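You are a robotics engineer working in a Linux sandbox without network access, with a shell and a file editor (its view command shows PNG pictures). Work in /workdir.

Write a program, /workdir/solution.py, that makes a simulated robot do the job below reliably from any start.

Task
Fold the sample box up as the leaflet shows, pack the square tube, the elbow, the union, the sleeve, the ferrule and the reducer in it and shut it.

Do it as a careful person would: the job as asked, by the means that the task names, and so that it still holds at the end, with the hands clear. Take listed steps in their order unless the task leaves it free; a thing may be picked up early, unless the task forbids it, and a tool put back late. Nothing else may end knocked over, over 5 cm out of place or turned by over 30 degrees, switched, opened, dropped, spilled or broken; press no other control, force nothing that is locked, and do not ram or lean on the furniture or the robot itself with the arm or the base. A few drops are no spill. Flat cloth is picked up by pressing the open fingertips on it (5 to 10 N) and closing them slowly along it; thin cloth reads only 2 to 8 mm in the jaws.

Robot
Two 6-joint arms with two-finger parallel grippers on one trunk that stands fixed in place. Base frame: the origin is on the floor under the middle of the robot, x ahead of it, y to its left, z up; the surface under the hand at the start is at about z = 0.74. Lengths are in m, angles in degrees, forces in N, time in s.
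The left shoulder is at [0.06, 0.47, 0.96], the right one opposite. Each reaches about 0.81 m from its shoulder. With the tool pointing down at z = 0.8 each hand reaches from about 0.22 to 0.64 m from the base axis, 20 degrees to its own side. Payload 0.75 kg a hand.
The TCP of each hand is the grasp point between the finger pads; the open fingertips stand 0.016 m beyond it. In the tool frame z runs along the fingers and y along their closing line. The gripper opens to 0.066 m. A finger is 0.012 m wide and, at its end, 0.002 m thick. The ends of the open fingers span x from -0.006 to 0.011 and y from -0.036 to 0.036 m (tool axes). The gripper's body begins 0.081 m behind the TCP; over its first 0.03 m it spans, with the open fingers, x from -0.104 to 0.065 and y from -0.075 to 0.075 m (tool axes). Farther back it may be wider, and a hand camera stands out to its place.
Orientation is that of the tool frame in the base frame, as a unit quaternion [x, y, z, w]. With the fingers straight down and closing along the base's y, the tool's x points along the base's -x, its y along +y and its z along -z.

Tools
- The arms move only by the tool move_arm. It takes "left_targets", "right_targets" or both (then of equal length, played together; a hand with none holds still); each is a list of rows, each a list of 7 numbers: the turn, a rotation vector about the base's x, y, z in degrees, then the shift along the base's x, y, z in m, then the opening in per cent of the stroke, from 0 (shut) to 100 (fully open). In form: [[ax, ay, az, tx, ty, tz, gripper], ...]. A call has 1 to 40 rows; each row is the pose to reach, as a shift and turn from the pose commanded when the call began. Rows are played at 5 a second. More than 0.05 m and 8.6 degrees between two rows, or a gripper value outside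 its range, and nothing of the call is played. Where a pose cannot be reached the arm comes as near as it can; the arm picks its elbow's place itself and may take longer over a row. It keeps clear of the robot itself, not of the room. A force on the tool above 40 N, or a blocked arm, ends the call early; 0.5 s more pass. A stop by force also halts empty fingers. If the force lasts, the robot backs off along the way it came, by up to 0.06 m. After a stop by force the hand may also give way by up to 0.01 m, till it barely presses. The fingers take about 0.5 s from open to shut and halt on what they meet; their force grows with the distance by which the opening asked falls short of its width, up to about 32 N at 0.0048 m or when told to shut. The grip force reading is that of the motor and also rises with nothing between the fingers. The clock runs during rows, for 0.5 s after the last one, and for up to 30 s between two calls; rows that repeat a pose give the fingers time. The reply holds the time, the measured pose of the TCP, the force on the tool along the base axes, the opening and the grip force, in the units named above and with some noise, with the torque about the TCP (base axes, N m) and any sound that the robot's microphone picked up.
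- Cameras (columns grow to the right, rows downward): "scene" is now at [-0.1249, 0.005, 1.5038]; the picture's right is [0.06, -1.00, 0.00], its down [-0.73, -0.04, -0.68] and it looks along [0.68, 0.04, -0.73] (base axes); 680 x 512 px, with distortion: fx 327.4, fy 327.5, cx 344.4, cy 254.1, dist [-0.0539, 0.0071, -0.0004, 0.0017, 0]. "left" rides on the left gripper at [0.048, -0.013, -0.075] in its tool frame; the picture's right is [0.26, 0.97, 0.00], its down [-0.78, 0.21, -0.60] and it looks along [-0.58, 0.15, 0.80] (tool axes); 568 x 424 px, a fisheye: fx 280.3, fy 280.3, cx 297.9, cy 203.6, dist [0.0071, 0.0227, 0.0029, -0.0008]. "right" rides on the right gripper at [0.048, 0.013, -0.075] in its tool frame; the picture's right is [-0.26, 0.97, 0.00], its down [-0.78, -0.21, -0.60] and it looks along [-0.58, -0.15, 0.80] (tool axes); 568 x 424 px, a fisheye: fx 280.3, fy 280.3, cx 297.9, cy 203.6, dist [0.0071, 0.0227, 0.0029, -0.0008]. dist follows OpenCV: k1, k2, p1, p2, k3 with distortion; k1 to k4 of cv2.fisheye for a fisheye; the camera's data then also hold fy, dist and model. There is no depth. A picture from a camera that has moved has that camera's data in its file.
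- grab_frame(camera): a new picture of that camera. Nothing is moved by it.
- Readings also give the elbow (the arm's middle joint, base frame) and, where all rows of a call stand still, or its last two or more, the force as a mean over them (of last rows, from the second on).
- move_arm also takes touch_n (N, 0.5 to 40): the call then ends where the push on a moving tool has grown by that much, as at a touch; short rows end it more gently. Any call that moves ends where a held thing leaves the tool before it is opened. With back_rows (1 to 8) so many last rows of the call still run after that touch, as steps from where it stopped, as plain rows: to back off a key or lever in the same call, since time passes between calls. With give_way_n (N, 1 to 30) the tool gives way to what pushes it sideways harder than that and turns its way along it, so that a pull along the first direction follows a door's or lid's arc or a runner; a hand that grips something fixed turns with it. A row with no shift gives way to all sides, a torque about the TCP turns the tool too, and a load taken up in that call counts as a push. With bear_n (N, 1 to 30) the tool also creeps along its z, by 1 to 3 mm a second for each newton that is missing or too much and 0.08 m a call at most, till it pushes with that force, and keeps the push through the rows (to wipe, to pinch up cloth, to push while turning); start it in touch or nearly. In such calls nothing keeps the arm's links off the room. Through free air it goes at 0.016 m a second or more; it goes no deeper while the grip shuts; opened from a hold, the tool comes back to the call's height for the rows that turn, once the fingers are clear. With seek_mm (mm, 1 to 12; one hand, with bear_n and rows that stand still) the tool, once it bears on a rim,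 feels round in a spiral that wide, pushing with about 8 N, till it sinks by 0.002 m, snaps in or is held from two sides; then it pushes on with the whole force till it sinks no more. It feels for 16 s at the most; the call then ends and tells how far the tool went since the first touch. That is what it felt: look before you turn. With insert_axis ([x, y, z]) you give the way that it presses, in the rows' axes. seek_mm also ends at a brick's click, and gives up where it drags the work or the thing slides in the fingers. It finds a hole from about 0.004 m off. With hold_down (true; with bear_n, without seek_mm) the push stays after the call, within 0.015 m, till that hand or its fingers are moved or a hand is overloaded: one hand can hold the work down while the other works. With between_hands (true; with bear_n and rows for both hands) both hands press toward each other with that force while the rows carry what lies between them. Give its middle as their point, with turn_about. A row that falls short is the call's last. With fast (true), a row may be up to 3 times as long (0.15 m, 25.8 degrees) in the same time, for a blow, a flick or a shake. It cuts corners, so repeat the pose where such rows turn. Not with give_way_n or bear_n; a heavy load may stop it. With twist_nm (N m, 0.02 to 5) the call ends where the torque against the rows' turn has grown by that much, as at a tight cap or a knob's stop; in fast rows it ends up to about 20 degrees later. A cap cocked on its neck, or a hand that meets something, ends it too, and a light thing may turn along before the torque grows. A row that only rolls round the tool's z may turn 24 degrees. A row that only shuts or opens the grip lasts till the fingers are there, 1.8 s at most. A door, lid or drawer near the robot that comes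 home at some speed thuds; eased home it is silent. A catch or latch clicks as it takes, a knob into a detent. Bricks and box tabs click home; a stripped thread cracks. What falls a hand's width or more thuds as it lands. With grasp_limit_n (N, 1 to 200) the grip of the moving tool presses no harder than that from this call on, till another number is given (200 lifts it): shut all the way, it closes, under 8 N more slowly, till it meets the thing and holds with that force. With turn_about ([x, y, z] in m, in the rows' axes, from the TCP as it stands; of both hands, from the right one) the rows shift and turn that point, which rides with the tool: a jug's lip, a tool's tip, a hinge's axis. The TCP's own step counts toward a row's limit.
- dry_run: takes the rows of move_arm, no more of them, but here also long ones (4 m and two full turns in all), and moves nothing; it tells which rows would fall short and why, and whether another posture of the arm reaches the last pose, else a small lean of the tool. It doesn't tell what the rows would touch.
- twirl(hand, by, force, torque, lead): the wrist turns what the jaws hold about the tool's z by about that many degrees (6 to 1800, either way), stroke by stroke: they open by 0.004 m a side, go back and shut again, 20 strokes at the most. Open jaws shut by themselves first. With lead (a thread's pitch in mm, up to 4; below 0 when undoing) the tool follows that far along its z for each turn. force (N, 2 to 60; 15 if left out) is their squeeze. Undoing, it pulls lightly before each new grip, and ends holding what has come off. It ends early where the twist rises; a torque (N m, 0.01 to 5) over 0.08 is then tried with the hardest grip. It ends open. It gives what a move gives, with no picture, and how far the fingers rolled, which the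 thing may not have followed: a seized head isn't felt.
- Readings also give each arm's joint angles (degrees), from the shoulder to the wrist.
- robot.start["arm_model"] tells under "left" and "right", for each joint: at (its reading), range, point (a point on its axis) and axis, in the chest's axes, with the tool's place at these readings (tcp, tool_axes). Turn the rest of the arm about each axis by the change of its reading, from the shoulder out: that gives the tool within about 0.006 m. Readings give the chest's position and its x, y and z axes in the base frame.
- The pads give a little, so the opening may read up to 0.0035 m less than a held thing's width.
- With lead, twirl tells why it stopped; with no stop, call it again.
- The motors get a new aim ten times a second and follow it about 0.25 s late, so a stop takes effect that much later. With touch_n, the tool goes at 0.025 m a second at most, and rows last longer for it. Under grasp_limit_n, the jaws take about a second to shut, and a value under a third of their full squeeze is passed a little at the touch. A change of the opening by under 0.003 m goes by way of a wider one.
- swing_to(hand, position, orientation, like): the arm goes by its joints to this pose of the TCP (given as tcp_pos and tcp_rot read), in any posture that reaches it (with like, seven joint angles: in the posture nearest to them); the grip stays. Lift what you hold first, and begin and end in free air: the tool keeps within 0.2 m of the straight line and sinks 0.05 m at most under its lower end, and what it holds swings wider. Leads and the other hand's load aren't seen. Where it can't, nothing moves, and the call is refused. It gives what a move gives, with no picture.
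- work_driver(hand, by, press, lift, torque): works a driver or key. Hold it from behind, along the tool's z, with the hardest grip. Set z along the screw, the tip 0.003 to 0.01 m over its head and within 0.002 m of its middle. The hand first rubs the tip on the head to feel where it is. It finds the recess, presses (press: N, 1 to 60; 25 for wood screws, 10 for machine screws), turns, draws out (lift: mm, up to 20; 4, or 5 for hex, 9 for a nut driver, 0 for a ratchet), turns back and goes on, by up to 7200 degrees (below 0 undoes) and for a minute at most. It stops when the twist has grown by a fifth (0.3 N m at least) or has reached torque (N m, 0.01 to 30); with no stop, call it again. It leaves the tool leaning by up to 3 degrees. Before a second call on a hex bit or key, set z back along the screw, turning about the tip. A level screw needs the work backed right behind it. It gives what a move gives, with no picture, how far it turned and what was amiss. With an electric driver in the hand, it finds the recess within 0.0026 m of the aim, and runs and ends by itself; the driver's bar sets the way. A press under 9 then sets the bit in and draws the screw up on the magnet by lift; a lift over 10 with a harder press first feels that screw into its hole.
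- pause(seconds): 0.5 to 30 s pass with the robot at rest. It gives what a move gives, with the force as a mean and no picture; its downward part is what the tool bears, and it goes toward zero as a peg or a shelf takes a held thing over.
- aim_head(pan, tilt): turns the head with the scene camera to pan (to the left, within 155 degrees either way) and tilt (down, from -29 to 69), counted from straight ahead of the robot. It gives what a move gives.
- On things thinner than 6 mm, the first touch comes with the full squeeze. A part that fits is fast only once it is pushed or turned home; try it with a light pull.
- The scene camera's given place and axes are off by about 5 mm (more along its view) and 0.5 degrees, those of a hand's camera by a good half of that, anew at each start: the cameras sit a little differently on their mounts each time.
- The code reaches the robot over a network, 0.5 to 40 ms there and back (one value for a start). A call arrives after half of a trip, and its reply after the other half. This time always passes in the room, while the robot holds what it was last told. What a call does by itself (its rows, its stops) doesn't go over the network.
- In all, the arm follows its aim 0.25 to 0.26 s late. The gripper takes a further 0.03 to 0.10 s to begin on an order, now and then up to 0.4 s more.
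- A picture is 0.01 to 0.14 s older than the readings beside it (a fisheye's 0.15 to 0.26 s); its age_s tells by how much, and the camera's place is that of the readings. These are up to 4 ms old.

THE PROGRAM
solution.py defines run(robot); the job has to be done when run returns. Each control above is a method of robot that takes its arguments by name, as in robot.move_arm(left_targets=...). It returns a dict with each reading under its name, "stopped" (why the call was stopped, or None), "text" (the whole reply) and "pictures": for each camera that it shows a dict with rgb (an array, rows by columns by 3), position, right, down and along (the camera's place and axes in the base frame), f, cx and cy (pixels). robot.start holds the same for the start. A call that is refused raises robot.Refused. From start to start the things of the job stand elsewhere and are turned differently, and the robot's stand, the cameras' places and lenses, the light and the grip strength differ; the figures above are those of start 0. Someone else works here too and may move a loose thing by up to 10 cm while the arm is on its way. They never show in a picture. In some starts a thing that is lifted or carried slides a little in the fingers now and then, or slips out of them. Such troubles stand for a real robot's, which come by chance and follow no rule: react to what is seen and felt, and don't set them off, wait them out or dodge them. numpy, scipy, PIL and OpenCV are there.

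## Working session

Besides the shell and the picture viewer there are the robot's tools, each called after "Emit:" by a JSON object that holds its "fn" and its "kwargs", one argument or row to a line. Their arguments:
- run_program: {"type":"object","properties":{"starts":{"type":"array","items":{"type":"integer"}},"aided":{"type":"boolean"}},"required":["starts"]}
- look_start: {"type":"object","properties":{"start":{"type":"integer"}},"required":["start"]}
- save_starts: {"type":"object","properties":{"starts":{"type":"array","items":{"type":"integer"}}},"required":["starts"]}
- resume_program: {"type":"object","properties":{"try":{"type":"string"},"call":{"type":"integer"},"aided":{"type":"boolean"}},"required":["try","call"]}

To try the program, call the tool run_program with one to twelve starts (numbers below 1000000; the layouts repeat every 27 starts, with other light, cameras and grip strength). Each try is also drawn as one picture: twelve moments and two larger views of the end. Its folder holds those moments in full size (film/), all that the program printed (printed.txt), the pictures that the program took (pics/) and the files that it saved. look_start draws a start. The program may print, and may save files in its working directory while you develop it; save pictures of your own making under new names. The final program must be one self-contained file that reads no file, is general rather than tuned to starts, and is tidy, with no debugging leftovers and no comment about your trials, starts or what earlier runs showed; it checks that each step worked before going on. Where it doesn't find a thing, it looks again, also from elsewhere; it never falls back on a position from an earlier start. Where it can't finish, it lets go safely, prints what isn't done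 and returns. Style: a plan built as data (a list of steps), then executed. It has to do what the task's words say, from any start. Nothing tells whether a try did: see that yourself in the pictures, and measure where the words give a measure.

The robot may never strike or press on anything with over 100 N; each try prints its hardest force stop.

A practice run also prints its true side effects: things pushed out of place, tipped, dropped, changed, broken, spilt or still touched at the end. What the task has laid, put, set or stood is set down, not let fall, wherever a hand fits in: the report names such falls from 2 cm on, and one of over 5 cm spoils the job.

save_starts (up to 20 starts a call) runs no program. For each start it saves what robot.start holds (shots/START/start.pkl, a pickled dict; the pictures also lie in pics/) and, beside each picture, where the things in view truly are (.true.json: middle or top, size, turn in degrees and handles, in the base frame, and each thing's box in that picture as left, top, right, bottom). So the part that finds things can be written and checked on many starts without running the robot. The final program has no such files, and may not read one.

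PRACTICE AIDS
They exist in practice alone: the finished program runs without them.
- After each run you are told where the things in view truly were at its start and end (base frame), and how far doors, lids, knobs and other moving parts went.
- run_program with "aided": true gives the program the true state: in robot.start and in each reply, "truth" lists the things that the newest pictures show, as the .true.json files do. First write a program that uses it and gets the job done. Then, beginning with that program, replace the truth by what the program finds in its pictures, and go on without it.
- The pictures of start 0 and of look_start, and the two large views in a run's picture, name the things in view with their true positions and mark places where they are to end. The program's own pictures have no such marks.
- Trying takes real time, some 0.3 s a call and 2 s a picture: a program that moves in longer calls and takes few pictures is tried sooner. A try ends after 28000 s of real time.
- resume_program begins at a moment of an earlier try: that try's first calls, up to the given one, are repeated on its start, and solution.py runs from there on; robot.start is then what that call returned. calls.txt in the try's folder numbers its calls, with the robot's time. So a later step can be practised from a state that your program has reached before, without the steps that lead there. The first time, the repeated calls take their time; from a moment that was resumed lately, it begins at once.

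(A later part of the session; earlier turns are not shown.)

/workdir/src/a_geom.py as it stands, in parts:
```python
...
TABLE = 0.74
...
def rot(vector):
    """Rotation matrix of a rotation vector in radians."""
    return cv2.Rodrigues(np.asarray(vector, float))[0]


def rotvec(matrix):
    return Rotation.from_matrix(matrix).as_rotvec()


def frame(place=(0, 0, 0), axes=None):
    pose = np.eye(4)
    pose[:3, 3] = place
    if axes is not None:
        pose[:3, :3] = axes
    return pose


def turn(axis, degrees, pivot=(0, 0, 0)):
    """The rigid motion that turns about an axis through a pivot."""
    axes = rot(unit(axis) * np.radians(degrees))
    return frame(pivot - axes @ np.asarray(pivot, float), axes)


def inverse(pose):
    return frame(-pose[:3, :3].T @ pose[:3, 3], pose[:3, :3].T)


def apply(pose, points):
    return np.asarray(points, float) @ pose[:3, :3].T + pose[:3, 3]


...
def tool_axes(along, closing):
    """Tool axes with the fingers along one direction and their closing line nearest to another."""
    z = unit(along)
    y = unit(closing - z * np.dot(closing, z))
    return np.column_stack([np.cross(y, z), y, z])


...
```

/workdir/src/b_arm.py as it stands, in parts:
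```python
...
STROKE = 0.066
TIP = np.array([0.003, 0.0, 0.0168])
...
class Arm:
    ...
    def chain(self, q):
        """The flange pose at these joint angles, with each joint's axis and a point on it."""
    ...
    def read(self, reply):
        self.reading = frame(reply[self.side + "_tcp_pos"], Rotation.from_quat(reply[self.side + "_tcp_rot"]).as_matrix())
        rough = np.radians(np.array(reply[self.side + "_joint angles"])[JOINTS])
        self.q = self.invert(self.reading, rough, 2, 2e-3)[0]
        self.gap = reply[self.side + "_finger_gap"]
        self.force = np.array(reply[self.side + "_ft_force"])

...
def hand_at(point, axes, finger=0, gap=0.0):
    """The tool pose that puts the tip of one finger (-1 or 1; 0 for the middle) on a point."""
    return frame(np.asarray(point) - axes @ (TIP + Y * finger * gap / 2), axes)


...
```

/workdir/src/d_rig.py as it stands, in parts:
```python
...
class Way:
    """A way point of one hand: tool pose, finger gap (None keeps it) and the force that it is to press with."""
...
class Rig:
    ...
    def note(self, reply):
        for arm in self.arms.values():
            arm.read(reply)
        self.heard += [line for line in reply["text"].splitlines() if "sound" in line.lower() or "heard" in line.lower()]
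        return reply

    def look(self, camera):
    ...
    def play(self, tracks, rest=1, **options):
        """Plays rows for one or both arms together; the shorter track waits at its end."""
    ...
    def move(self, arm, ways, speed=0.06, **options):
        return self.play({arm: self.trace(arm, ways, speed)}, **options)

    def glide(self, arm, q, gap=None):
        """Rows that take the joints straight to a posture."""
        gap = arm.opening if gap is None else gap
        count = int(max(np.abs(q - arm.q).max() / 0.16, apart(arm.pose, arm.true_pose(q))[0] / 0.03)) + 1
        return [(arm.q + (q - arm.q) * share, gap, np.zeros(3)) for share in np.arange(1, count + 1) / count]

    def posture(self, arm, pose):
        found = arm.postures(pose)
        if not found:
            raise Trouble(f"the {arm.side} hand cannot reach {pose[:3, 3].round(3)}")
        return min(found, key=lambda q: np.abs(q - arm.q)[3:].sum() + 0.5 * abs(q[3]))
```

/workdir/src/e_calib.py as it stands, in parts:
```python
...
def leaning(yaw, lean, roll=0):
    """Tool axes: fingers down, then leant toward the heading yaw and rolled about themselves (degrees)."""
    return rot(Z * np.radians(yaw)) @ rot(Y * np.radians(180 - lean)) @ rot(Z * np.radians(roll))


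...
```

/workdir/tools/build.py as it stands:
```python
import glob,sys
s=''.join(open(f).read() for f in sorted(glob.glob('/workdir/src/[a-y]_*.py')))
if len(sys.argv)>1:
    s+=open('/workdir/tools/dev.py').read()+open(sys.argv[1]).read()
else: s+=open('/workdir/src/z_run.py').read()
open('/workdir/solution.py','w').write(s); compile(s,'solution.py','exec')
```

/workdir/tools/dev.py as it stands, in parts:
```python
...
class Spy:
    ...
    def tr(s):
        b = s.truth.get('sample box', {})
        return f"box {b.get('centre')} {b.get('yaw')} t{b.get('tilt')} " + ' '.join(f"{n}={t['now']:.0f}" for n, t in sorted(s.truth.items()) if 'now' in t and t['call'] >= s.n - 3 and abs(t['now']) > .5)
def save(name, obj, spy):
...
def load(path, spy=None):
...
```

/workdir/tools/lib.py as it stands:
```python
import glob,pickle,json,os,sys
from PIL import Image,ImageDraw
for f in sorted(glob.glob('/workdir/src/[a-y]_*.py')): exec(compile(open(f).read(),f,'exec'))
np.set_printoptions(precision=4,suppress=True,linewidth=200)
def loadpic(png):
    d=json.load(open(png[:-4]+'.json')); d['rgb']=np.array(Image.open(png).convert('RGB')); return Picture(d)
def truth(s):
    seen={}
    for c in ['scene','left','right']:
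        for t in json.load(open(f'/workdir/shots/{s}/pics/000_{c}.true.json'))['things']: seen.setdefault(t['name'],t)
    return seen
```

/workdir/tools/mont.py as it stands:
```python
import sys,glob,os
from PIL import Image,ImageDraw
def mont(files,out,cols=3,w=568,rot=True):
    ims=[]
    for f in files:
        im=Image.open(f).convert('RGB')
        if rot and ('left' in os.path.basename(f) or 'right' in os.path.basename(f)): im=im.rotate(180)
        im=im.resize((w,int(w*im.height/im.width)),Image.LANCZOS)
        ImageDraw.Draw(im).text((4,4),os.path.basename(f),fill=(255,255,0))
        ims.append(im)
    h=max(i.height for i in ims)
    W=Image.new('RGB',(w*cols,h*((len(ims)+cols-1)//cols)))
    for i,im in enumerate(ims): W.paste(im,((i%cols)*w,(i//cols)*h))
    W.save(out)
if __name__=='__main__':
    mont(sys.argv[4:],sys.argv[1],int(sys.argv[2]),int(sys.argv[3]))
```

Emit:
{"fn": "resume_program", "kwargs": {
  "try": "runs/008_start12",
  "call": 25,
  "aided": true
}}

```text
start 12: the program ran to its end; ended at 38 s after 20 calls; force stops 0; side effects: sample box is still touched; picture: runs/009_start12/film.png
truly, at the start (base frame, m): sample box middle [0.409, 0.037, 0.741], turned -180.0 degrees; square tube middle [0.642, 0.426, 0.75], turned 44.0 degrees; sample box inside top [0.409, 0.036, 0.742], turned -180.0 degrees; elbow middle [0.422, 0.386, 0.752], turned -74.0 degrees; union middle [0.674, 0.343, 0.755], turned -92.0 degrees; sleeve middle [0.631, -0.371, 0.75], turned 3.0 degrees; ferrule middle [0.408, -0.326, 0.751], turned -142.0 degrees; reducer middle [0.309, -0.344, 0.755], turned -159.0 degrees; sample box inner wall middle [0.408, 0.198, 0.741], turned to -0.0 degrees (shut 90.0, open 0.0); sample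 box wall top middle [0.408, 0.169, 0.741], turned to -0.0 degrees (shut 90.0, open 0.0); sample box front wall middle [0.408, 0.139, 0.741], turned to -0.0 degrees (shut 90.0, open 0.0); sample box right lid wing middle [0.292, -0.167, 0.741], turned to 0.0 degrees (shut 90.0, open 0.0); sample box right front ear middle [0.281, 0.138, 0.741], turned to -0.0 degrees (shut 90.0, open 0.0); sample box right back ear middle [0.282, -0.064, 0.741], turned to 0.0 degrees (shut 90.0, open 0.0); sample box lid middle [0.41, -0.162, 0.741], turned to 0.0 degrees (shut 90.0, open 0.0); sample box back wall middle [0.41, -0.064, 0.741], turned to -0.0 degrees (shut 90.0, open 0.0)
truly, at the end (base frame, m): sample box middle [0.411, 0.039, 0.741], turned -180.0 degrees; square tube middle [0.642, 0.426, 0.75], turned 44.0 degrees; sample box inside top [0.411, 0.037, 0.742], turned -180.0 degrees; elbow middle [0.422, 0.386, 0.752], turned -74.0 degrees; union middle [0.674, 0.343, 0.755], turned -92.0 degrees; sleeve middle [0.631, -0.371, 0.75], turned 3.0 degrees; ferrule middle [0.408, -0.326, 0.751], turned -142.0 degrees; reducer middle [0.309, -0.344, 0.755], turned -159.0 degrees; sample box wall top middle [0.41, 0.17, 0.741], turned to 1.3 degrees (shut 90.0, open 0.0); sample box inner wall middle [0.41, 0.199, 0.741], turned to -1.5 degrees (shut 90.0, open 0.0); sample box front wall middle [0.411, 0.14, 0.741], turned to 0.0 degrees (shut 90.0, open 0.0); sample box right side middle [0.283, 0.038, 0.741], turned to 0.0 degrees (shut 90.0, open 0.0); sample box back wall middle [0.411, -0.063, 0.741], turned to 0.0 degrees (shut 90.0, open 0.0); sample box left side middle [0.539, 0.039, 0.741], turned to 0.0 degrees (shut 90.0, open 0.0); sample box right front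 ear middle [0.283, 0.14, 0.741], turned to 0.0 degrees (shut 90.0, open 0.0); sample box left front ear middle [0.538, 0.14, 0.741], turned to 0.0 degrees (shut 90.0, open 0.0)
truly, parts that move: sample box inner wall turns from 90 (shut) to 0 (open) degrees: -0 at the start, -1.5 to 11.6 on the way, -1.5 at the end; sample box wall top turns from 90 (shut) to 0 (open) degrees: -0 at the start, -0 to 11.7 on the way, 1.3 at the end; sample box front wall turns from 90 (shut) to 0 (open) degrees: -0 at the start, -0 to 2.3 on the way, 0 at the end; sample box right lid wing turns from 90 (shut) to 0 (open) degrees: 0 at the start, 0 to 0 on the way, 0 at the end; sample box right front ear turns from 90 (shut) to 0 (open) degrees: -0 at the start, -0 to -0 on the way, 0 at the end; sample box right back ear turns from 90 (shut) to 0 (open) degrees: 0 at the start, 0 to 0 on the way, 0 at the end; sample box lid turns from 90 (shut) to 0 (open) degrees: 0 at the start, 0 to 0 on the way, 0 at the end; sample box back wall turns from 90 (shut) to 0 (open) degrees: -0 at the start, -0 to -0 on the way, 0 at the end
pin [-0.   1.9  2.8] [-6.8 -9.7 11.7]
down tip [  -0.3 -192.4   -1.2] [-8.3  6.4  5.4] box [0.41, 0.04, 0.741] -180.0 t0 
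edge tip [  -1.5 -185.7   -1.4] [-9.6 17.1  7.9] box [0.411, 0.039, 0.741] -180.0 t0 
== saved edge after call 33 t=30.8
3 tip [  -0.3 -185.7    0.4] [ 5.   6.8 -7.5] box [0.411, 0.039, 0.741] -180.0 t0 
8 tip [  -0.9 -183.7   11.3] [-0.3  8.6 -6.7] box [0.411, 0.039, 0.741] -180.0 t0 inner wall=5 wall top=5
15 tip [  -0.8 -179.4   26.1] [ 0.5  8.1 -5.9] box [0.411, 0.039, 0.741] -180.0 t0 front wall=2 inner wall=12 wall top=12
30 tip [   2.2 -171.8   45.2] [  1.1   8.3 -11.2] box [0.411, 0.039, 0.741] -180.0 t0 inner wall=-2 wall top=1
```

```bash
cd /workdir; cat > exp/e3.py <<'E'
def run(robot):
    spy=Spy(robot); rig=load('/workdir/runs/008_start12/cal.pkl',spy); A=rig.arms; T=rig.blank
    L,R=A['left'],A['right']
    bx,by=T[:3,0],T[:3,1]
    pin=hand_at(apply(T,[-0.02,0.06,0.003]),leaning(70,35,0))
    def axs(lean): return tool_axes(-bx*np.sin(np.radians(lean))-Z*np.cos(np.radians(lean)),-bx)
    def tip(x,z,lean=10): p=apply(T,[x,-0.02,0]); p[2]=TABLE+z; return hand_at(p,axs(lean),-1,STROKE)
    rig.play({R:rig.glide(R,rig.posture(R,frame(Z*.04)@pin),0),L:rig.glide(L,rig.posture(L,tip(.165,.04)))})
    rig.move(R,[Way(frame(Z*.005)@pin),Way(pin),Way(pin,push=-Z*8)]); print('pin',(R.pose-pin)[:3,3]*1000,R.force)
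    def st(tag):
        p=apply(inverse(T),apply(L.pose,TIP-Y*L.gap/2)); rig.look('scene'); rig.look('left'); print(tag,'tip',p*1000,L.force,spy.tr())
    rig.move(L,[Way(tip(.165,.006)),Way(tip(.163,0),push=-Z*1.5)]); st('down')
    rig.move(L,[Way(tip(.1553,0),push=-Z*1.5),Way(tip(.1553,0),push=-Z*1.5-bx*4)],speed=.02); st('edge')
    save('edge',rig,spy)
    def arc(a,r,f=0,lean=10):
        c,s=np.cos(np.radians(a)),np.sin(np.radians(a))
        return Way(tip(.101+r*c+.001*s,r*s,lean),push=(-bx*c-Z*s)*f)
    for a,r,f in ((10,.0543,4),(20,.0543,4),(30,.0543,4),(45,.052,3),(60,.048,1),(75,.042,0),(90,.04,0)):
        rig.move(L,[arc(a,r,f)],speed=.02); st(a)
    rig.move(L,[Way(tip(.16,.04))]); st('released')
    rig.note(spy.pause(seconds=5)); st('5s')
    rig.move(L,[Way(tip(.16,.015))]); st('low')
    save('released',rig,spy)
    pickle.dump(spy.log,open('log.pkl','wb'))
E
python3 tools/build.py exp/e3.py
```

```text
(no output)
```

Emit:
{"fn": "resume_program", "kwargs": {
  "try": "runs/008_start12",
  "call": 25,
  "aided": true
}}

```text
start 12: the program ran to its end; ended at 51 s after 38 calls; force stops 0; side effects: sample box is still touched; picture: runs/010_start12/film.png
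truly, at the start (base frame, m): sample box middle [0.409, 0.037, 0.741], turned -180.0 degrees; square tube middle [0.642, 0.426, 0.75], turned 44.0 degrees; sample box inside top [0.409, 0.036, 0.742], turned -180.0 degrees; elbow middle [0.422, 0.386, 0.752], turned -74.0 degrees; union middle [0.674, 0.343, 0.755], turned -92.0 degrees; sleeve middle [0.631, -0.371, 0.75], turned 3.0 degrees; ferrule middle [0.408, -0.326, 0.751], turned -142.0 degrees; reducer middle [0.309, -0.344, 0.755], turned -159.0 degrees; sample box inner wall middle [0.408, 0.198, 0.741], turned to -0.0 degrees (shut 90.0, open 0.0); sample box wall top middle [0.408, 0.169, 0.741], turned to -0.0 degrees (shut 90.0, open 0.0); sample box front wall middle [0.408, 0.139, 0.741], turned to -0.0 degrees (shut 90.0, open 0.0); sample box right lid wing middle [0.292, -0.167, 0.741], turned to 0.0 degrees (shut 90.0, open 0.0); sample box right front ear middle [0.281, 0.138, 0.741], turned to -0.0 degrees (shut 90.0, open 0.0); sample box right back ear middle [0.282, -0.064, 0.741], turned to 0.0 degrees (shut 90.0, open 0.0); sample box lid middle [0.41, -0.162, 0.741], turned to 0.0 degrees (shut 90.0, open 0.0); sample box back wall middle [0.41, -0.064, 0.741], turned to -0.0 degrees (shut 90.0, open 0.0)
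truly, at the end (base frame, m): sample box middle [0.413, 0.037, 0.741], turned 178.0 degrees; square tube middle [0.642, 0.426, 0.75], turned 44.0 degrees; sample box inside top [0.413, 0.036, 0.742], turned 178.0 degrees; elbow middle [0.422, 0.386, 0.752], turned -74.0 degrees; union middle [0.674, 0.343, 0.755], turned -92.0 degrees; sleeve middle [0.631, -0.371, 0.75], turned 3.0 degrees; ferrule middle [0.408, -0.326, 0.751], turned -142.0 degrees; reducer middle [0.309, -0.344, 0.755], turned -159.0 degrees; sample box right side middle [0.291, 0.041, 0.758], turned to 38.5 degrees (shut 90.0, open 0.0); sample box back wall middle [0.411, -0.065, 0.741], turned to 0.1 degrees (shut 90.0, open 0.0); sample box right front ear middle [0.294, 0.142, 0.758], turned to 0.0 degrees (shut 90.0, open 0.0); sample box left back ear middle [0.538, -0.067, 0.741], turned to 0.1 degrees (shut 90.0, open 0.0); sample box right back ear middle [0.289, -0.06, 0.758], turned to 0.0 degrees (shut 90.0, open 0.0); sample box left side middle [0.542, 0.034, 0.741], turned to 0.1 degrees (shut 90.0, open 0.0); sample box lid middle [0.408, -0.163, 0.741], turned to -0.1 degrees (shut 90.0, open 0.0); sample box front wall middle [0.416, 0.139, 0.741], turned to -0.0 degrees (shut 90.0, open 0.0)
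truly, parts that move: sample box inner wall turns from 90 (shut) to 0 (open) degrees: -0 at the start, -0 to -0 on the way, -0 at the end; sample box wall top turns from 90 (shut) to 0 (open) degrees: -0 at the start, -0 to -0 on the way, -0 at the end; sample box front wall turns from 90 (shut) to 0 (open) degrees: -0 at the start, -0 to -0 on the way, -0 at the end; sample box right lid wing turns from 90 (shut) to 0 (open) degrees: 0 at the start, 0 to 0 on the way, 0 at the end; sample box right front ear turns from 90 (shut) to 0 (open) degrees: -0 at the start, -0 to -0 on the way, 0 at the end; sample box right back ear turns from 90 (shut) to 0 (open) degrees: 0 at the start, 0 to 0.1 on the way, 0 at the end; sample box lid turns from 90 (shut) to 0 (open) degrees: 0 at the start, -0.1 to 0 on the way, -0.1 at the end; sample box back wall turns from 90 (shut) to 0 (open) degrees: -0 at the start, -0 to 0.1 on the way, 0.1 at the end
pin [1.4 1.4 1.1] [-4.5 -3.7 11.4]
down tip [162.7 -19.2  -2.8] [-3.9  9.3  4.9] box [0.409, 0.038, 0.741] -180.0 t0 
edge tip [151.8 -22.3  -3.1] [-11.4  13.2   3.5] box [0.412, 0.037, 0.741] 179.0 t0 
== saved edge after call 33 t=30.3
10 tip [149.8 -24.6   2.4] [-5.9  2.3 -7.6] box [0.413, 0.037, 0.741] 179.0 t0 right side=6
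20 tip [148.3 -25.   10.3] [-6.1  1.2 -8.3] box [0.413, 0.037, 0.741] 179.0 t0 right side=14
30 tip [144.9 -25.1  19.9] [-5.7  1.5 -7.2] box [0.413, 0.037, 0.741] 179.0 t0 right side=25
45 tip [138.9 -24.   28.9] [-5.3  2.8 -7.3] box [0.413, 0.037, 0.741] 178.0 t0 right side=37
60 tip [129.6 -21.8  34.8] [-8.1 11.1  1.4] box [0.413, 0.037, 0.741] 178.0 t0 right side=51
75 tip [115.1 -19.3  40.1] [-9.2 12.1  3.1] box [0.413, 0.037, 0.741] 178.0 t0 right side=69
90 tip [104.3 -18.9  38.8] [-9.8 11.7  1.9] box [0.414, 0.037, 0.741] 178.0 t0 right side=80
released tip [160.1 -22.2  34.5] [  6.1 -11.2  -4. ] box [0.414, 0.037, 0.741] 178.0 t0 right side=38
5s tip [160.4 -22.4  35.3] [ 3.3 -9.  -3.8] box [0.413, 0.037, 0.741] 178.0 t0 right side=38
low tip [160.7 -21.3  12.5] [-0.1  0.7  4.5] box [0.413, 0.037, 0.741] 178.0 t0 right side=38
== saved released after call 63 t=50.5
```

```bash
cd /workdir; cat > exp/e3.py <<'E'
def run(robot):
    spy=Spy(robot); rig=load('/workdir/runs/010_start12/released.pkl',spy); A=rig.arms; T=frame((.004,0,0))@rig.blank@turn(Z,-2)
    L,R=A['left'],A['right']
    bx,by=T[:3,0],T[:3,1]
    def axs(lean): return tool_axes(-bx*np.sin(np.radians(lean))-Z*np.cos(np.radians(lean)),-bx)
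    def tip(x,z,lean=25): p=apply(T,[x,-0.02,0]); p[2]=TABLE+z; return hand_at(p,axs(lean))
    def st(tag):
        p=apply(inverse(T),apply(L.pose,TIP)); rig.look('scene'); rig.look('left'); print(tag,'tip',p*1000,L.force,spy.tr())
    def arc(a,r,off=.003):
        c,s=np.cos(np.radians(a)),np.sin(np.radians(a))
        return Way(tip(.101+r*c+off*s,r*s-off*c),0)
    rig.move(L,[Way(tip(.2,.03)),Way(tip(.2,.03),0),Way(tip(.16,.02))])
    for top in (100,120,140,160):
        rig.move(L,[arc(a,.04) for a in range(40,top+1,10)],speed=.04); st(top)
        rig.move(L,[arc(a,.04) for a in range(top-10,29,-10)],speed=.04); st('released')
    save('released',rig,spy)
E
python3 tools/build.py exp/e3.py
```

```text
(no output)
```

Emit:
{"fn": "resume_program", "kwargs": {
  "try": "runs/010_start12",
  "call": 38,
  "aided": true
}}

```text
start 12: the program ran to its end; ended at 59 s after 25 calls; force stops 0; side effects: sample box is still touched; picture: runs/011_start12/film.png
truly, at the start (base frame, m): sample box middle [0.409, 0.037, 0.741], turned -180.0 degrees; square tube middle [0.642, 0.426, 0.75], turned 44.0 degrees; sample box inside top [0.409, 0.036, 0.742], turned -180.0 degrees; elbow middle [0.422, 0.386, 0.752], turned -74.0 degrees; union middle [0.674, 0.343, 0.755], turned -92.0 degrees; sleeve middle [0.631, -0.371, 0.75], turned 3.0 degrees; ferrule middle [0.408, -0.326, 0.751], turned -142.0 degrees; reducer middle [0.309, -0.344, 0.755], turned -159.0 degrees; sample box inner wall middle [0.408, 0.198, 0.741], turned to -0.0 degrees (shut 90.0, open 0.0); sample box wall top middle [0.408, 0.169, 0.741], turned to -0.0 degrees (shut 90.0, open 0.0); sample box front wall middle [0.408, 0.139, 0.741], turned to -0.0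 degrees (shut 90.0, open 0.0); sample box right lid wing middle [0.292, -0.167, 0.741], turned to 0.0 degrees (shut 90.0, open 0.0); sample box right front ear middle [0.281, 0.138, 0.741], turned to -0.0 degrees (shut 90.0, open 0.0); sample box right back ear middle [0.282, -0.064, 0.741], turned to 0.0 degrees (shut 90.0, open 0.0); sample box lid middle [0.41, -0.162, 0.741], turned to 0.0 degrees (shut 90.0, open 0.0); sample box back wall middle [0.41, -0.064, 0.741], turned to -0.0 degrees (shut 90.0, open 0.0)
truly, at the end (base frame, m): sample box middle [0.413, 0.037, 0.741], turned 179.0 degrees; square tube middle [0.642, 0.426, 0.75], turned 44.0 degrees; sample box inside top [0.413, 0.036, 0.742], turned 179.0 degrees; union middle [0.674, 0.343, 0.755], turned -92.0 degrees; sleeve middle [0.631, -0.371, 0.75], turned 3.0 degrees; ferrule middle [0.408, -0.326, 0.751], turned -142.0 degrees; reducer middle [0.309, -0.344, 0.755], turned -159.0 degrees; sample box back wall middle [0.411, -0.065, 0.741], turned to 0.1 degrees (shut 90.0, open 0.0); sample box right side middle [0.285, 0.039, 0.743], turned to 4.1 degrees (shut 90.0, open 0.0); sample box right front ear middle [0.288, 0.141, 0.743], turned to 0.0 degrees (shut 90.0, open 0.0); sample box left back ear middle [0.539, -0.067, 0.741], turned to 0.2 degrees (shut 90.0, open 0.0); sample box left side middle [0.541, 0.034, 0.741], turned to 0.1 degrees (shut 90.0, open 0.0); sample box lid middle [0.409, -0.163, 0.741], turned to -0.1 degrees (shut 90.0, open 0.0); sample box right back ear middle [0.283, -0.062, 0.743], turned to 0.0 degrees (shut 90.0, open 0.0); sample box front wall middle [0.415, 0.138, 0.741], turned to -0.0 degrees (shut 90.0, open 0.0); sample box left lid wing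 middle [0.527, -0.169, 0.741], turned to 0.0 degrees (shut 90.0, open 0.0)
truly, parts that move: sample box inner wall turns from 90 (shut) to 0 (open) degrees: -0 at the start, -0 to -0 on the way, -0 at the end; sample box wall top turns from 90 (shut) to 0 (open) degrees: -0 at the start, -0 to -0 on the way, -0 at the end; sample box front wall turns from 90 (shut) to 0 (open) degrees: -0 at the start, -0 to -0 on the way, -0 at the end; sample box right lid wing turns from 90 (shut) to 0 (open) degrees: 0 at the start, 0 to 0 on the way, 0 at the end; sample box right front ear turns from 90 (shut) to 0 (open) degrees: -0 at the start, -0 to -0 on the way, 0 at the end; sample box right back ear turns from 90 (shut) to 0 (open) degrees: 0 at the start, 0 to 0.1 on the way, 0 at the end; sample box lid turns from 90 (shut) to 0 (open) degrees: 0 at the start, -0.1 to 0 on the way, -0.1 at the end; sample box back wall turns from 90 (shut) to 0 (open) degrees: -0 at the start, -0 to 0.1 on the way, 0.1 at the end
  [64 move_arm t=35.1] None ["left hand out of reach, approached as far as the arm can: row 6 (row 6: the arm would meet the robot's body; short by 0.012 m and 2.0 degrees)"]
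100 tip [ 91.7 -17.7  78.9] [-4.2 11.1  1.4] box [0.413, 0.037, 0.741] 179.0 t0 right side=4
released tip [133.2 -17.9  56.2] [ 0.8 -1.8  3.9] box [0.413, 0.037, 0.741] 179.0 t0 right side=4
120 tip [ 78.7 -16.7  76. ] [-5.   9.   2.3] box [0.413, 0.037, 0.741] 179.0 t0 right side=4
released tip [133.5 -18.3  55.3] [ 0.6 -0.8  5.3] box [0.413, 0.037, 0.741] 179.0 t0 right side=4
140 tip [ 67.  -17.   66.7] [-5.5  9.8  3. ] box [0.413, 0.037, 0.741] 179.0 t0 right side=4
released tip [132.8 -17.4  57.6] [ 0.9 -2.3  3.6] box [0.413, 0.037, 0.741] 179.0 t0 right side=4
160 tip [ 59.  -16.3  55.8] [-4.9 10.4  2.8] box [0.413, 0.037, 0.741] 179.0 t0 right side=4
released tip [134.  -18.3  56.5] [ 1.1 -2.5  5.2] box [0.413, 0.037, 0.741] 179.0 t0 right side=4
== saved released after call 88 t=59.2
```

```bash
cd /workdir; head -3 runs/010_start12/calls.txt; tail -2 runs/010_start12/calls.txt
```

```text
1 1.3 s swing_to
2 2.7 s swing_to
3 3.9 s aim_head
62 50.6 s grab_frame
63 50.6 s grab_frame
```

Emit:
{"fn": "resume_program", "kwargs": {
  "try": "runs/010_start12",
  "call": 63,
  "aided": true
}}

```text
start 12: the program ran to its end; ended at 75 s after 25 calls; force stops 0; side effects: sample box is still touched; picture: runs/012_start12/film.png
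truly, at the start (base frame, m): sample box middle [0.409, 0.037, 0.741], turned -180.0 degrees; square tube middle [0.642, 0.426, 0.75], turned 44.0 degrees; sample box inside top [0.409, 0.036, 0.742], turned -180.0 degrees; elbow middle [0.422, 0.386, 0.752], turned -74.0 degrees; union middle [0.674, 0.343, 0.755], turned -92.0 degrees; sleeve middle [0.631, -0.371, 0.75], turned 3.0 degrees; ferrule middle [0.408, -0.326, 0.751], turned -142.0 degrees; reducer middle [0.309, -0.344, 0.755], turned -159.0 degrees; sample box inner wall middle [0.408, 0.198, 0.741], turned to -0.0 degrees (shut 90.0, open 0.0); sample box wall top middle [0.408, 0.169, 0.741], turned to -0.0 degrees (shut 90.0, open 0.0); sample box front wall middle [0.408, 0.139, 0.741], turned to -0.0 degrees (shut 90.0, open 0.0); sample box right lid wing middle [0.292, -0.167, 0.741], turned to 0.0 degrees (shut 90.0, open 0.0); sample box right front ear middle [0.281, 0.138, 0.741], turned to -0.0 degrees (shut 90.0, open 0.0); sample box right back ear middle [0.282, -0.064, 0.741], turned to 0.0 degrees (shut 90.0, open 0.0); sample box lid middle [0.41, -0.162, 0.741], turned to 0.0 degrees (shut 90.0, open 0.0); sample box back wall middle [0.41, -0.064, 0.741], turned to -0.0 degrees (shut 90.0, open 0.0)
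truly, at the end (base frame, m): sample box middle [0.415, 0.035, 0.741], turned 179.0 degrees; square tube middle [0.642, 0.426, 0.75], turned 44.0 degrees; sample box inside top [0.415, 0.034, 0.742], turned 179.0 degrees; union middle [0.674, 0.343, 0.755], turned -92.0 degrees; sleeve middle [0.631, -0.371, 0.75], turned 3.0 degrees; ferrule middle [0.408, -0.326, 0.751], turned -142.0 degrees; reducer middle [0.309, -0.344, 0.755], turned -159.0 degrees; sample box right side middle [0.299, 0.038, 0.763], turned to 55.1 degrees (shut 90.0, open 0.0); sample box back wall middle [0.413, -0.066, 0.741], turned to 0.1 degrees (shut 90.0, open 0.0); sample box right front ear middle [0.301, 0.139, 0.763], turned to 0.0 degrees (shut 90.0, open 0.0); sample box left back ear middle [0.541, -0.068, 0.742], turned to 1.3 degrees (shut 90.0, open 0.0); sample box right back ear middle [0.296, -0.063, 0.763], turned to -1.1 degrees (shut 90.0, open 0.0); sample box left side middle [0.543, 0.033, 0.741], turned to 0.1 degrees (shut 90.0, open 0.0); sample box lid middle [0.411, -0.164, 0.741], turned to -0.1 degrees (shut 90.0, open 0.0); sample box front wall middle [0.417, 0.137, 0.741], turned to 0.1 degrees (shut 90.0, open 0.0); sample box left lid wing middle [0.53, -0.17, 0.741], turned to 0.3 degrees (shut 90.0, open 0.0)
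truly, parts that move: sample box inner wall turns from 90 (shut) to 0 (open) degrees: -0 at the start, -0 to -0 on the way, -0 at the end; sample box wall top turns from 90 (shut) to 0 (open) degrees: -0 at the start, -0 to -0 on the way, -0 at the end; sample box front wall turns from 90 (shut) to 0 (open) degrees: -0 at the start, -0 to 0.1 on the way, 0.1 at the end; sample box right lid wing turns from 90 (shut) to 0 (open) degrees: 0 at the start, 0 to 0 on the way, 0 at the end; sample box right front ear turns from 90 (shut) to 0 (open) degrees: -0 at the start, -0 to -0 on the way, 0 at the end; sample box right back ear turns from 90 (shut) to 0 (open) degrees: 0 at the start, -1.1 to 0.1 on the way, -1.1 at the end; sample box lid turns from 90 (shut) to 0 (open) degrees: 0 at the start, -0.1 to 0 on the way, -0.1 at the end; sample box back wall turns from 90 (shut) to 0 (open) degrees: -0 at the start, -0 to 1 on the way, 0.1 at the end
  [64 move_arm t=51.9] None ["left hand out of reach, approached as far as the arm can: row 3 (row 3: the arm would meet the robot's body; short by 0.009 m and 2.0 degrees)"]
100 tip [ 94.8 -17.2  50.6] [-10.3  15.6   2.8] box [0.415, 0.035, 0.742] 179.0 t1 back wall=1 left back ear=1 right side=95
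released tip [134.6 -17.   35.5] [-5.2  2.7 14.9] box [0.415, 0.035, 0.741] 179.0 t0 left back ear=1 right side=47
120 tip [ 80.7 -17.7  48.2] [-8.1 13.7  3.6] box [0.415, 0.035, 0.741] 179.0 t0 left back ear=1 right back ear=-1 right side=111
released tip [139.  -16.9  33.7] [-5.6  2.  13.5] box [0.415, 0.035, 0.741] 179.0 t0 left back ear=1 right back ear=-1 right side=41
  [77 move_arm t=65.0] stopped in row 9 (left hand): the held thing left the tool; the commanded pose is now the measured one ['stopped in row 9 (left hand): the held thing left the tool; the commanded pose is now the measured one']
140 tip [ 93.4 -15.7  49.9] [ 3.4 -7.5 -1.7] box [0.415, 0.035, 0.741] 179.0 t0 left back ear=1 right back ear=-1 right side=55
  [80 move_arm t=68.1] None ["left hand out of reach, approached as far as the arm can: row 12 (row 12: the arm would meet the robot's body; short by 0.006 m and 0.0 degrees)"]
released tip [123.5 -17.8  42.2] [ 1.8 -4.8  3.2] box [0.415, 0.035, 0.741] 179.0 t0 left back ear=1 right back ear=-1 right side=55
160 tip [ 50.3 -14.7  43.1] [-4.4  8.2  4.1] box [0.415, 0.035, 0.741] 179.0 t0 left back ear=1 right back ear=-1 right side=55
released tip [123.  -17.1  43.4] [ 1.8 -3.4  4.7] box [0.415, 0.035, 0.741] 179.0 t0 left back ear=1 right back ear=-1 right side=55
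== saved released after call 88 t=75.2
```

```bash
cd /workdir; ls runs/012_start12/pics | tr '\n' ' '; python3 tools/mont.py pics/m.png 4 440 $(ls runs/012_start12/pics/*left.png | tail -8)
```

```text
075_left.json 075_left.png 079_scene.json 079_scene.png 080_left.json 080_left.png 082_scene.json 082_scene.png 083_left.json 083_left.png 085_scene.json 085_scene.png 086_left.json 086_left.png 088_scene.json 088_scene.png 089_left.json 089_left.png 091_scene.json 091_scene.png 092_left.json 092_left.png 094_scene.json 094_scene.png 095_left.json 095_left.png 097_scene.json 097_scene.png 098_left.json 098_left.png 100_scene.json 100_scene.png 101_left.json 101_left.png 
```

View /workdir/pics/m.png

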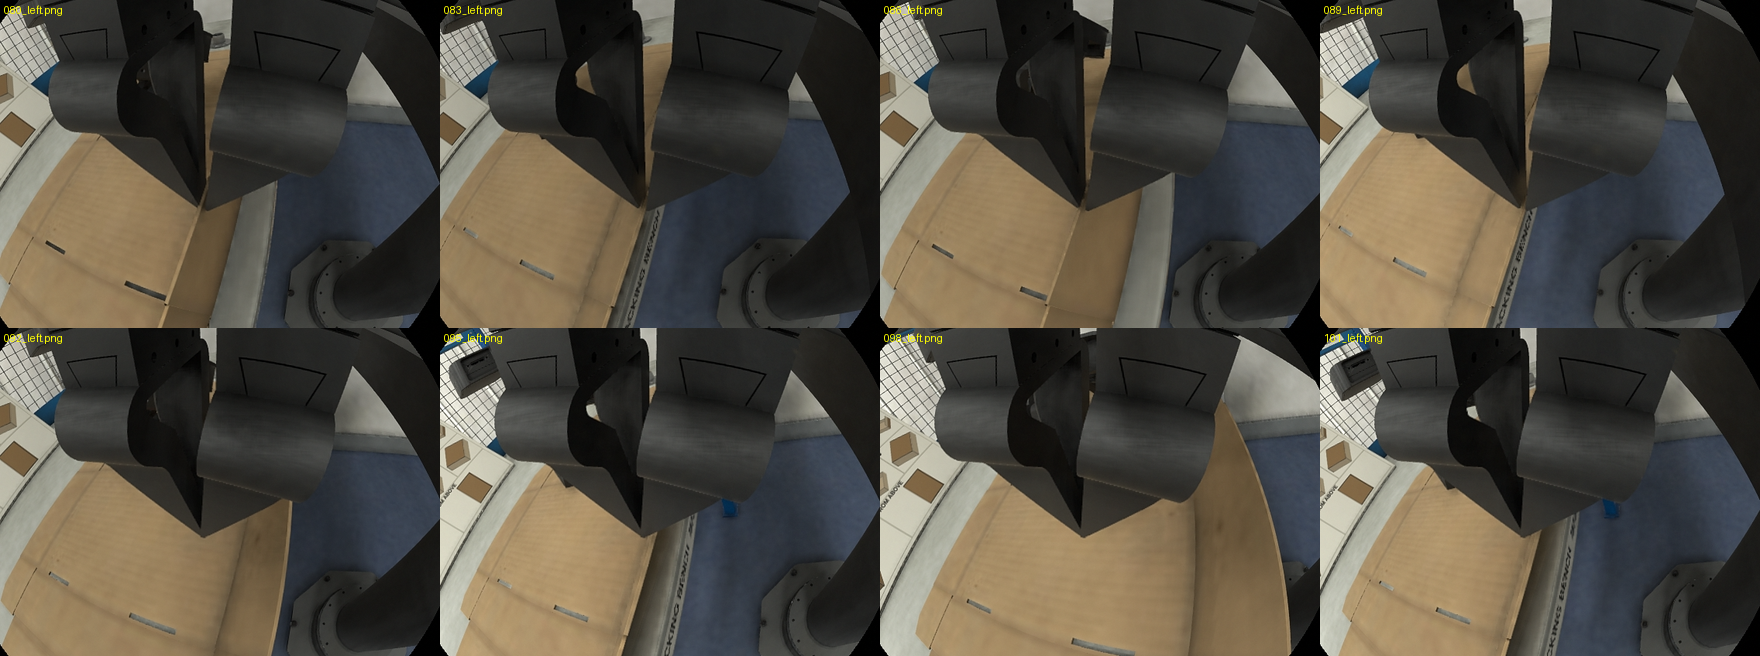

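```bash
cd /workdir; cat > exp/e3.py <<'E'
def run(robot):
    spy=Spy(robot); rig=load('/workdir/runs/010_start12/released.pkl',spy); A=rig.arms; T=frame((.004,0,0))@rig.blank@turn(Z,-2)
    L,R=A['left'],A['right']
    bx,by=T[:3,0],T[:3,1]
    def axs(lean): return tool_axes(-bx*np.sin(np.radians(lean))-Z*np.cos(np.radians(lean)),-bx)
    def tip(x,z,lean=10): p=apply(T,[x,-0.02,0]); p[2]=TABLE+z; return hand_at(p,axs(lean),-1,STROKE)
    def st(tag):
        p=apply(inverse(T),apply(L.pose,TIP-Y*L.gap/2)); rig.look('scene'); print(tag,'tip',p*1000,L.force,spy.tr())
    def arc(a,r,off=.001):
        c,s=np.cos(np.radians(a)),np.sin(np.radians(a))
        return Way(tip(.101+r*c+off*s,r*s-off*c))
    for top in (100,115,130,145,160,175):
        rig.move(L,[arc(a,.04) for a in range(70,top+1,15)],speed=.04); st(top); rig.look('left')
        rig.move(L,[arc(a,.04) for a in range(top-15,69,-15)]+[Way(tip(.145,.025))],speed=.04); st('released')
    save('released',rig,spy)
E
python3 tools/build.py exp/e3.py
```

```text
(no output)
```

Emit:
{"fn": "resume_program", "kwargs": {
  "try": "runs/010_start12",
  "call": 63,
  "aided": true
}}

```text
start 12: the program ran to its end; ended at 94 s after 30 calls; force stops 0; side effects: sample box is still touched; picture: runs/013_start12/film.png
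truly, at the start (base frame, m): sample box middle [0.409, 0.037, 0.741], turned -180.0 degrees; square tube middle [0.642, 0.426, 0.75], turned 44.0 degrees; sample box inside top [0.409, 0.036, 0.742], turned -180.0 degrees; elbow middle [0.422, 0.386, 0.752], turned -74.0 degrees; union middle [0.674, 0.343, 0.755], turned -92.0 degrees; sleeve middle [0.631, -0.371, 0.75], turned 3.0 degrees; ferrule middle [0.408, -0.326, 0.751], turned -142.0 degrees; reducer middle [0.309, -0.344, 0.755], turned -159.0 degrees; sample box inner wall middle [0.408, 0.198, 0.741], turned to -0.0 degrees (shut 90.0, open 0.0); sample box wall top middle [0.408, 0.169, 0.741], turned to -0.0 degrees (shut 90.0, open 0.0); sample box front wall middle [0.408, 0.139, 0.741], turned to -0.0 degrees (shut 90.0, open 0.0); sample box right lid wing middle [0.292, -0.167, 0.741], turned to 0.0 degrees (shut 90.0, open 0.0); sample box right front ear middle [0.281, 0.138, 0.741], turned to -0.0 degrees (shut 90.0, open 0.0); sample box right back ear middle [0.282, -0.064, 0.741], turned to 0.0 degrees (shut 90.0, open 0.0); sample box lid middle [0.41, -0.162, 0.741], turned to 0.0 degrees (shut 90.0, open 0.0); sample box back wall middle [0.41, -0.064, 0.741], turned to -0.0 degrees (shut 90.0, open 0.0)
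truly, at the end (base frame, m): sample box middle [0.415, 0.036, 0.741], turned 178.0 degrees; square tube middle [0.642, 0.426, 0.75], turned 44.0 degrees; sample box inside top [0.415, 0.034, 0.742], turned 178.0 degrees; elbow middle [0.422, 0.386, 0.752], turned -74.0 degrees; union middle [0.674, 0.343, 0.755], turned -92.0 degrees; sleeve middle [0.631, -0.371, 0.75], turned 3.0 degrees; ferrule middle [0.408, -0.326, 0.751], turned -142.0 degrees; reducer middle [0.309, -0.344, 0.755], turned -159.0 degrees; sample box right side middle [0.313, 0.038, 0.768], turned to 88.7 degrees (shut 90.0, open 0.0); sample box back wall middle [0.412, -0.066, 0.741], turned to 0.1 degrees (shut 90.0, open 0.0); sample box right front ear middle [0.299, 0.135, 0.767], turned to -35.0 degrees (shut 90.0, open 0.0); sample box left back ear middle [0.54, -0.069, 0.741], turned to 0.1 degrees (shut 90.0, open 0.0); sample box right back ear middle [0.293, -0.056, 0.767], turned to -37.4 degrees (shut 90.0, open 0.0); sample box left side middle [0.543, 0.032, 0.741], turned to 0.1 degrees (shut 90.0, open 0.0); sample box lid middle [0.41, -0.164, 0.741], turned to -0.1 degrees (shut 90.0, open 0.0); sample box front wall middle [0.418, 0.137, 0.741], turned to -0.0 degrees (shut 90.0, open 0.0)
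truly, parts that move: sample box inner wall turns from 90 (shut) to 0 (open) degrees: -0 at the start, -0 to -0 on the way, -0 at the end; sample box wall top turns from 90 (shut) to 0 (open) degrees: -0 at the start, -0 to -0 on the way, -0 at the end; sample box front wall turns from 90 (shut) to 0 (open) degrees: -0 at the start, -0 to -0 on the way, -0 at the end; sample box right lid wing turns from 90 (shut) to 0 (open) degrees: 0 at the start, 0 to 0 on the way, 0 at the end; sample box right front ear turns from 90 (shut) to 0 (open) degrees: -0 at the start, -72.6 to -0 on the way, -35 at the end; sample box right back ear turns from 90 (shut) to 0 (open) degrees: 0 at the start, -76.8 to 0.1 on the way, -37.4 at the end; sample box lid turns from 90 (shut) to 0 (open) degrees: 0 at the start, -0.1 to 0 on the way, -0.1 at the end; sample box back wall turns from 90 (shut) to 0 (open) degrees: -0 at the start, -0 to 0.1 on the way, 0.1 at the end
100 tip [ 97.9 -19.1  38.5] [-9.6 11.5  2. ] box [0.413, 0.037, 0.741] 179.0 t0 right side=96
released tip [145.4 -21.4  19.6] [  5.7 -11.7  -5. ] box [0.413, 0.037, 0.741] 179.0 t0 right side=48
115 tip [ 87.7 -20.   35.9] [-8.1 10.7  3.4] box [0.413, 0.037, 0.741] 179.0 t0 right side=112
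released tip [145.5 -21.9  20.2] [  6.1 -12.7  -5.5] box [0.413, 0.037, 0.741] 179.0 t0 right side=56
130 tip [ 77.9 -19.7  30.3] [-9.7 12.3  2.2] box [0.413, 0.037, 0.741] 179.0 t0 right side=128
released tip [146.4 -22.7  20.4] [  4.9 -13.7  -4.4] box [0.413, 0.037, 0.741] 179.0 t0 right side=66
145 tip [ 71.2 -19.6  23.8] [-10.5  12.6   7.7] box [0.413, 0.037, 0.741] 179.0 t0 right back ear=-7 right front ear=-7 right side=142
released tip [146.3 -22.3  18.5] [  6.5 -13.   -4.7] box [0.413, 0.037, 0.741] 179.0 t0 right back ear=-1 right front ear=-1 right side=74
160 tip [ 67.2 -19.   19.4] [-14.1  16.1  14. ] box [0.413, 0.037, 0.741] 179.0 t0 right back ear=-26 right front ear=-26 right side=151
released tip [145.4 -22.3  20.9] [  7.2 -12.4  -4.3] box [0.413, 0.037, 0.741] 179.0 t0 right back ear=-14 right front ear=-14 right side=82
175 tip [ 62.7 -17.8  11.2] [-13.4  14.9  15.6] box [0.415, 0.036, 0.741] 178.0 t0 right back ear=-75 right front ear=-72 right side=164
released tip [146.  -21.6  19.2] [  6.2 -12.6  -4.8] box [0.415, 0.036, 0.741] 178.0 t0 right back ear=-37 right front ear=-35 right side=89
== saved released after call 93 t=93.5
```

```bash
cd /workdir; cat > exp/e4.py <<'E'
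def run(robot):
    spy=Spy(robot); rig=load('/workdir/runs/008_start12/cal.pkl',spy); A=rig.arms
    L,R=A['left'],A['right']
    def row(a,pose,g=100): 
        q=rig.posture(a,pose); o=a.chain(q)[0]
        return [*np.degrees(rotvec(o[:3,:3]@a.order[:3,:3].T)).tolist(),*(o[:3,3]-a.order[:3,3]).tolist(),g]
    def std(a,lam,tau=0): return rot(Y*np.radians(-tau))@leaning(-90*a.sign,lam)
    def dry(tag,**k):
        r=robot.dry_run(**k); print(tag,[l for l in r['text'].splitlines() if not l.startswith(('time','left_','right_','chest','head'))][:2])
    rig.play({a:rig.glide(a,rig.posture(a,hand_at((.38,.2*a.sign,.85),std(a,20)))) for a in A.values()})
    for lam in (0,15,30):
        for tau in (0,10):
            dry(f'plate {lam} {tau}',left_targets=[row(L,hand_at((.3,.05,.74),std(L,lam,tau))),row(L,hand_at((.15,.05,.74),std(L,lam,tau)))])
    for l1,l2,du in ((0,0,0),(20,20,0),(30,30,0),(40,40,0),(10,35,0),(10,30,.06),(10,30,.12),(10,10,.1),(10,10,.16)):
        dry(f'hands {l1} {l2} {du}',left_targets=[row(L,hand_at((.39-du,y,.745),std(L,l1))) for y in (.2,0.0)],right_targets=[row(R,hand_at((.39,y,.745),std(R,l2))) for y in (-.2,0.0)])
    rig.play({L:rig.glide(L,rig.posture(L,hand_at((.38,.12,.80),std(L,10)))),R:rig.glide(R,rig.posture(R,hand_at((.38,-.12,.9),leaning(-90,10))))}); rig.look('right'); rig.look('scene')
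E
python3 tools/build.py exp/e4.py
```

```text
(no output)
```

Emit:
{"fn": "resume_program", "kwargs": {
  "try": "runs/008_start12",
  "call": 25
}}

```text
start 12: the program ran to its end; ended at 32 s after 19 calls; force stops 0; side effects: none; picture: runs/014_start12/film.png
truly, at the start (base frame, m): sample box middle [0.409, 0.037, 0.741], turned -180.0 degrees; square tube middle [0.642, 0.426, 0.75], turned 44.0 degrees; sample box inside top [0.409, 0.036, 0.742], turned -180.0 degrees; elbow middle [0.422, 0.386, 0.752], turned -74.0 degrees; union middle [0.674, 0.343, 0.755], turned -92.0 degrees; sleeve middle [0.631, -0.371, 0.75], turned 3.0 degrees; ferrule middle [0.408, -0.326, 0.751], turned -142.0 degrees; reducer middle [0.309, -0.344, 0.755], turned -159.0 degrees; sample box inner wall middle [0.408, 0.198, 0.741], turned to -0.0 degrees (shut 90.0, open 0.0); sample box wall top middle [0.408, 0.169, 0.741], turned to -0.0 degrees (shut 90.0, open 0.0); sample box front wall middle [0.408, 0.139, 0.741], turned to -0.0 degrees (shut 90.0, open 0.0); sample box right lid wing middle [0.292, -0.167, 0.741], turned to 0.0 degrees (shut 90.0, open 0.0); sample box right front ear middle [0.281, 0.138, 0.741], turned to -0.0 degrees (shut 90.0, open 0.0); sample box right back ear middle [0.282, -0.064, 0.741], turned to 0.0 degrees (shut 90.0, open 0.0); sample box lid middle [0.41, -0.162, 0.741], turned to 0.0 degrees (shut 90.0, open 0.0); sample box back wall middle [0.41, -0.064, 0.741], turned to -0.0 degrees (shut 90.0, open 0.0)
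truly, at the end (base frame, m): sample box middle [0.409, 0.037, 0.741], turned -180.0 degrees; square tube middle [0.642, 0.426, 0.75], turned 44.0 degrees; sample box inside top [0.409, 0.036, 0.742], turned -180.0 degrees; elbow middle [0.422, 0.386, 0.752], turned -74.0 degrees; union middle [0.674, 0.343, 0.755], turned -92.0 degrees; sleeve middle [0.631, -0.371, 0.75], turned 3.0 degrees; ferrule middle [0.408, -0.326, 0.751], turned -142.0 degrees; reducer middle [0.309, -0.344, 0.755], turned -159.0 degrees; sample box front wall middle [0.408, 0.139, 0.741], turned to -0.0 degrees (shut 90.0, open 0.0); sample box wall top middle [0.408, 0.169, 0.741], turned to -0.0 degrees (shut 90.0, open 0.0); sample box inner wall middle [0.408, 0.198, 0.741], turned to -0.0 degrees (shut 90.0, open 0.0); sample box right front ear middle [0.281, 0.138, 0.741], turned to -0.0 degrees (shut 90.0, open 0.0); sample box right side middle [0.281, 0.037, 0.741], turned to -0.0 degrees (shut 90.0, open 0.0); sample box left front ear middle [0.536, 0.14, 0.741], turned to -0.0 degrees (shut 90.0, open 0.0); sample box lid middle [0.41, -0.162, 0.741], turned to 0.0 degrees (shut 90.0, open 0.0); sample box back wall middle [0.41, -0.064, 0.741], turned to -0.0 degrees (shut 90.0, open 0.0)
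truly, parts that move: sample box inner wall turns from 90 (shut) to 0 (open) degrees: -0 at the start, -0 to -0 on the way, -0 at the end; sample box wall top turns from 90 (shut) to 0 (open) degrees: -0 at the start, -0 to -0 on the way, -0 at the end; sample box front wall turns from 90 (shut) to 0 (open) degrees: -0 at the start, -0 to -0 on the way, -0 at the end; sample box right lid wing turns from 90 (shut) to 0 (open) degrees: 0 at the start, 0 to 0 on the way, 0 at the end; sample box right front ear turns from 90 (shut) to 0 (open) degrees: -0 at the start, -0 to -0 on the way, -0 at the end; sample box right back ear turns from 90 (shut) to 0 (open) degrees: 0 at the start, 0 to 0 on the way, 0 at the end; sample box lid turns from 90 (shut) to 0 (open) degrees: 0 at the start, 0 to 0 on the way, 0 at the end; sample box back wall turns from 90 (shut) to 0 (open) degrees: -0 at the start, -0 to -0 on the way, -0 at the end
meet the robot's body; short by 0.109 m and 0.0 degrees; no clear posture reaches the last pose from here)"]
plate 0 10 ["left hand would fall short: row 2 (row 2: the arm would meet the robot's body; short by 0.127 m and 1.0 degrees; no clear posture reaches the last pose from here)"]
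plate 15 0 ["left hand would fall short: row 2 (row 2: the arm would meet the robot's body; short by 0.108 m and 0.0 degrees; no clear posture reaches the last pose from here)"]
plate 15 10 ["left hand would fall short: row 2 (row 2: the arm would meet the robot's body; short by 0.128 m and 1.0 degrees; no clear posture reaches the last pose from here)"]
plate 30 0 ["left hand would fall short: row 2 (row 2: the arm would meet the robot's body; short by 0.107 m and 0.0 degrees; no clear posture reaches the last pose from here)"]
plate 30 10 ["left hand would fall short: row 2 (row 2: the arm would meet the robot's body; short by 0.124 m and 2.0 degrees; no clear posture reaches the last pose from here)"]
hands 0 0 0 ['left hand would fall short: row 2 (row 2: the arm would meet the other arm; short by 0.061 m and 0.0 degrees; another posture of the arm reaches the last pose)', 'right hand would fall short: row 2 (row 2: the arm would meet the other arm; short by 0.062 m and 0.0 degrees; another posture of the arm reaches the last pose)']
hands 20 20 0 ['left hand would fall short: row 2 (row 2: the arm would meet the other arm; short by 0.021 m and 0.0 degrees; another posture of the arm reaches the last pose)', 'right hand would fall short: row 2 (row 2: the arm would meet the other arm; short by 0.022 m and 0.0 degrees; another posture of the arm reaches the last pose)']
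hands 30 30 0 ['every row is in reach']
hands 40 40 0 ['every row is in reach']
hands 10 35 0 ['left hand would fall short: row 2 (row 2: the arm would meet the other arm; short by 0.022 m and 0.0 degrees; another posture of the arm reaches the last pose)', 'right hand would fall short: row 2 (row 2: the arm would meet the other arm; short by 0.021 m and 0.0 degrees; another posture of the arm reaches the last pose)']
hands 10 30 0.06 ['every row is in reach']
hands 10 30 0.12 ['every row is in reach']
hands 10 10 0.1 ['every row is in reach']
hands 10 10 0.16 ["left hand would fall short: row 1, 2 (row 1: the arm would meet the robot's body; short by 0.013 m and 1.0 degrees; no clear posture reaches the last pose from here; it does with the tool turned by [-1.0, 15.0, -3.0] degrees about the base axes)"]
```

```bash
cd /workdir; python3 - <<'E'
exec(open('/workdir/tools/lib.py').read())
f=sorted(glob.glob('runs/014_start12/pics/*scene.png'))[-1]; g=sorted(glob.glob('runs/014_start12/pics/*right.png'))[-1]
a=Image.open(f).convert('RGB').crop((200,100,500,325)).resize((900,675),Image.LANCZOS).point(lambda v:255*(v/255)**.6)
b=Image.open(sorted(glob.glob('runs/014_start12/film/*'))[-1]).convert('RGB').resize((900,675)).point(lambda v:255*(v/255)**.6)
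W=Image.new('RGB',(1800,675)); W.paste(a,(0,0)); W.paste(Image.open(g).convert('RGB').rotate(180).resize((900,675)).point(lambda v:255*(v/255)**.6),(900,0)); W.save('pics/m.png')
E
```

```text
(no output)
```

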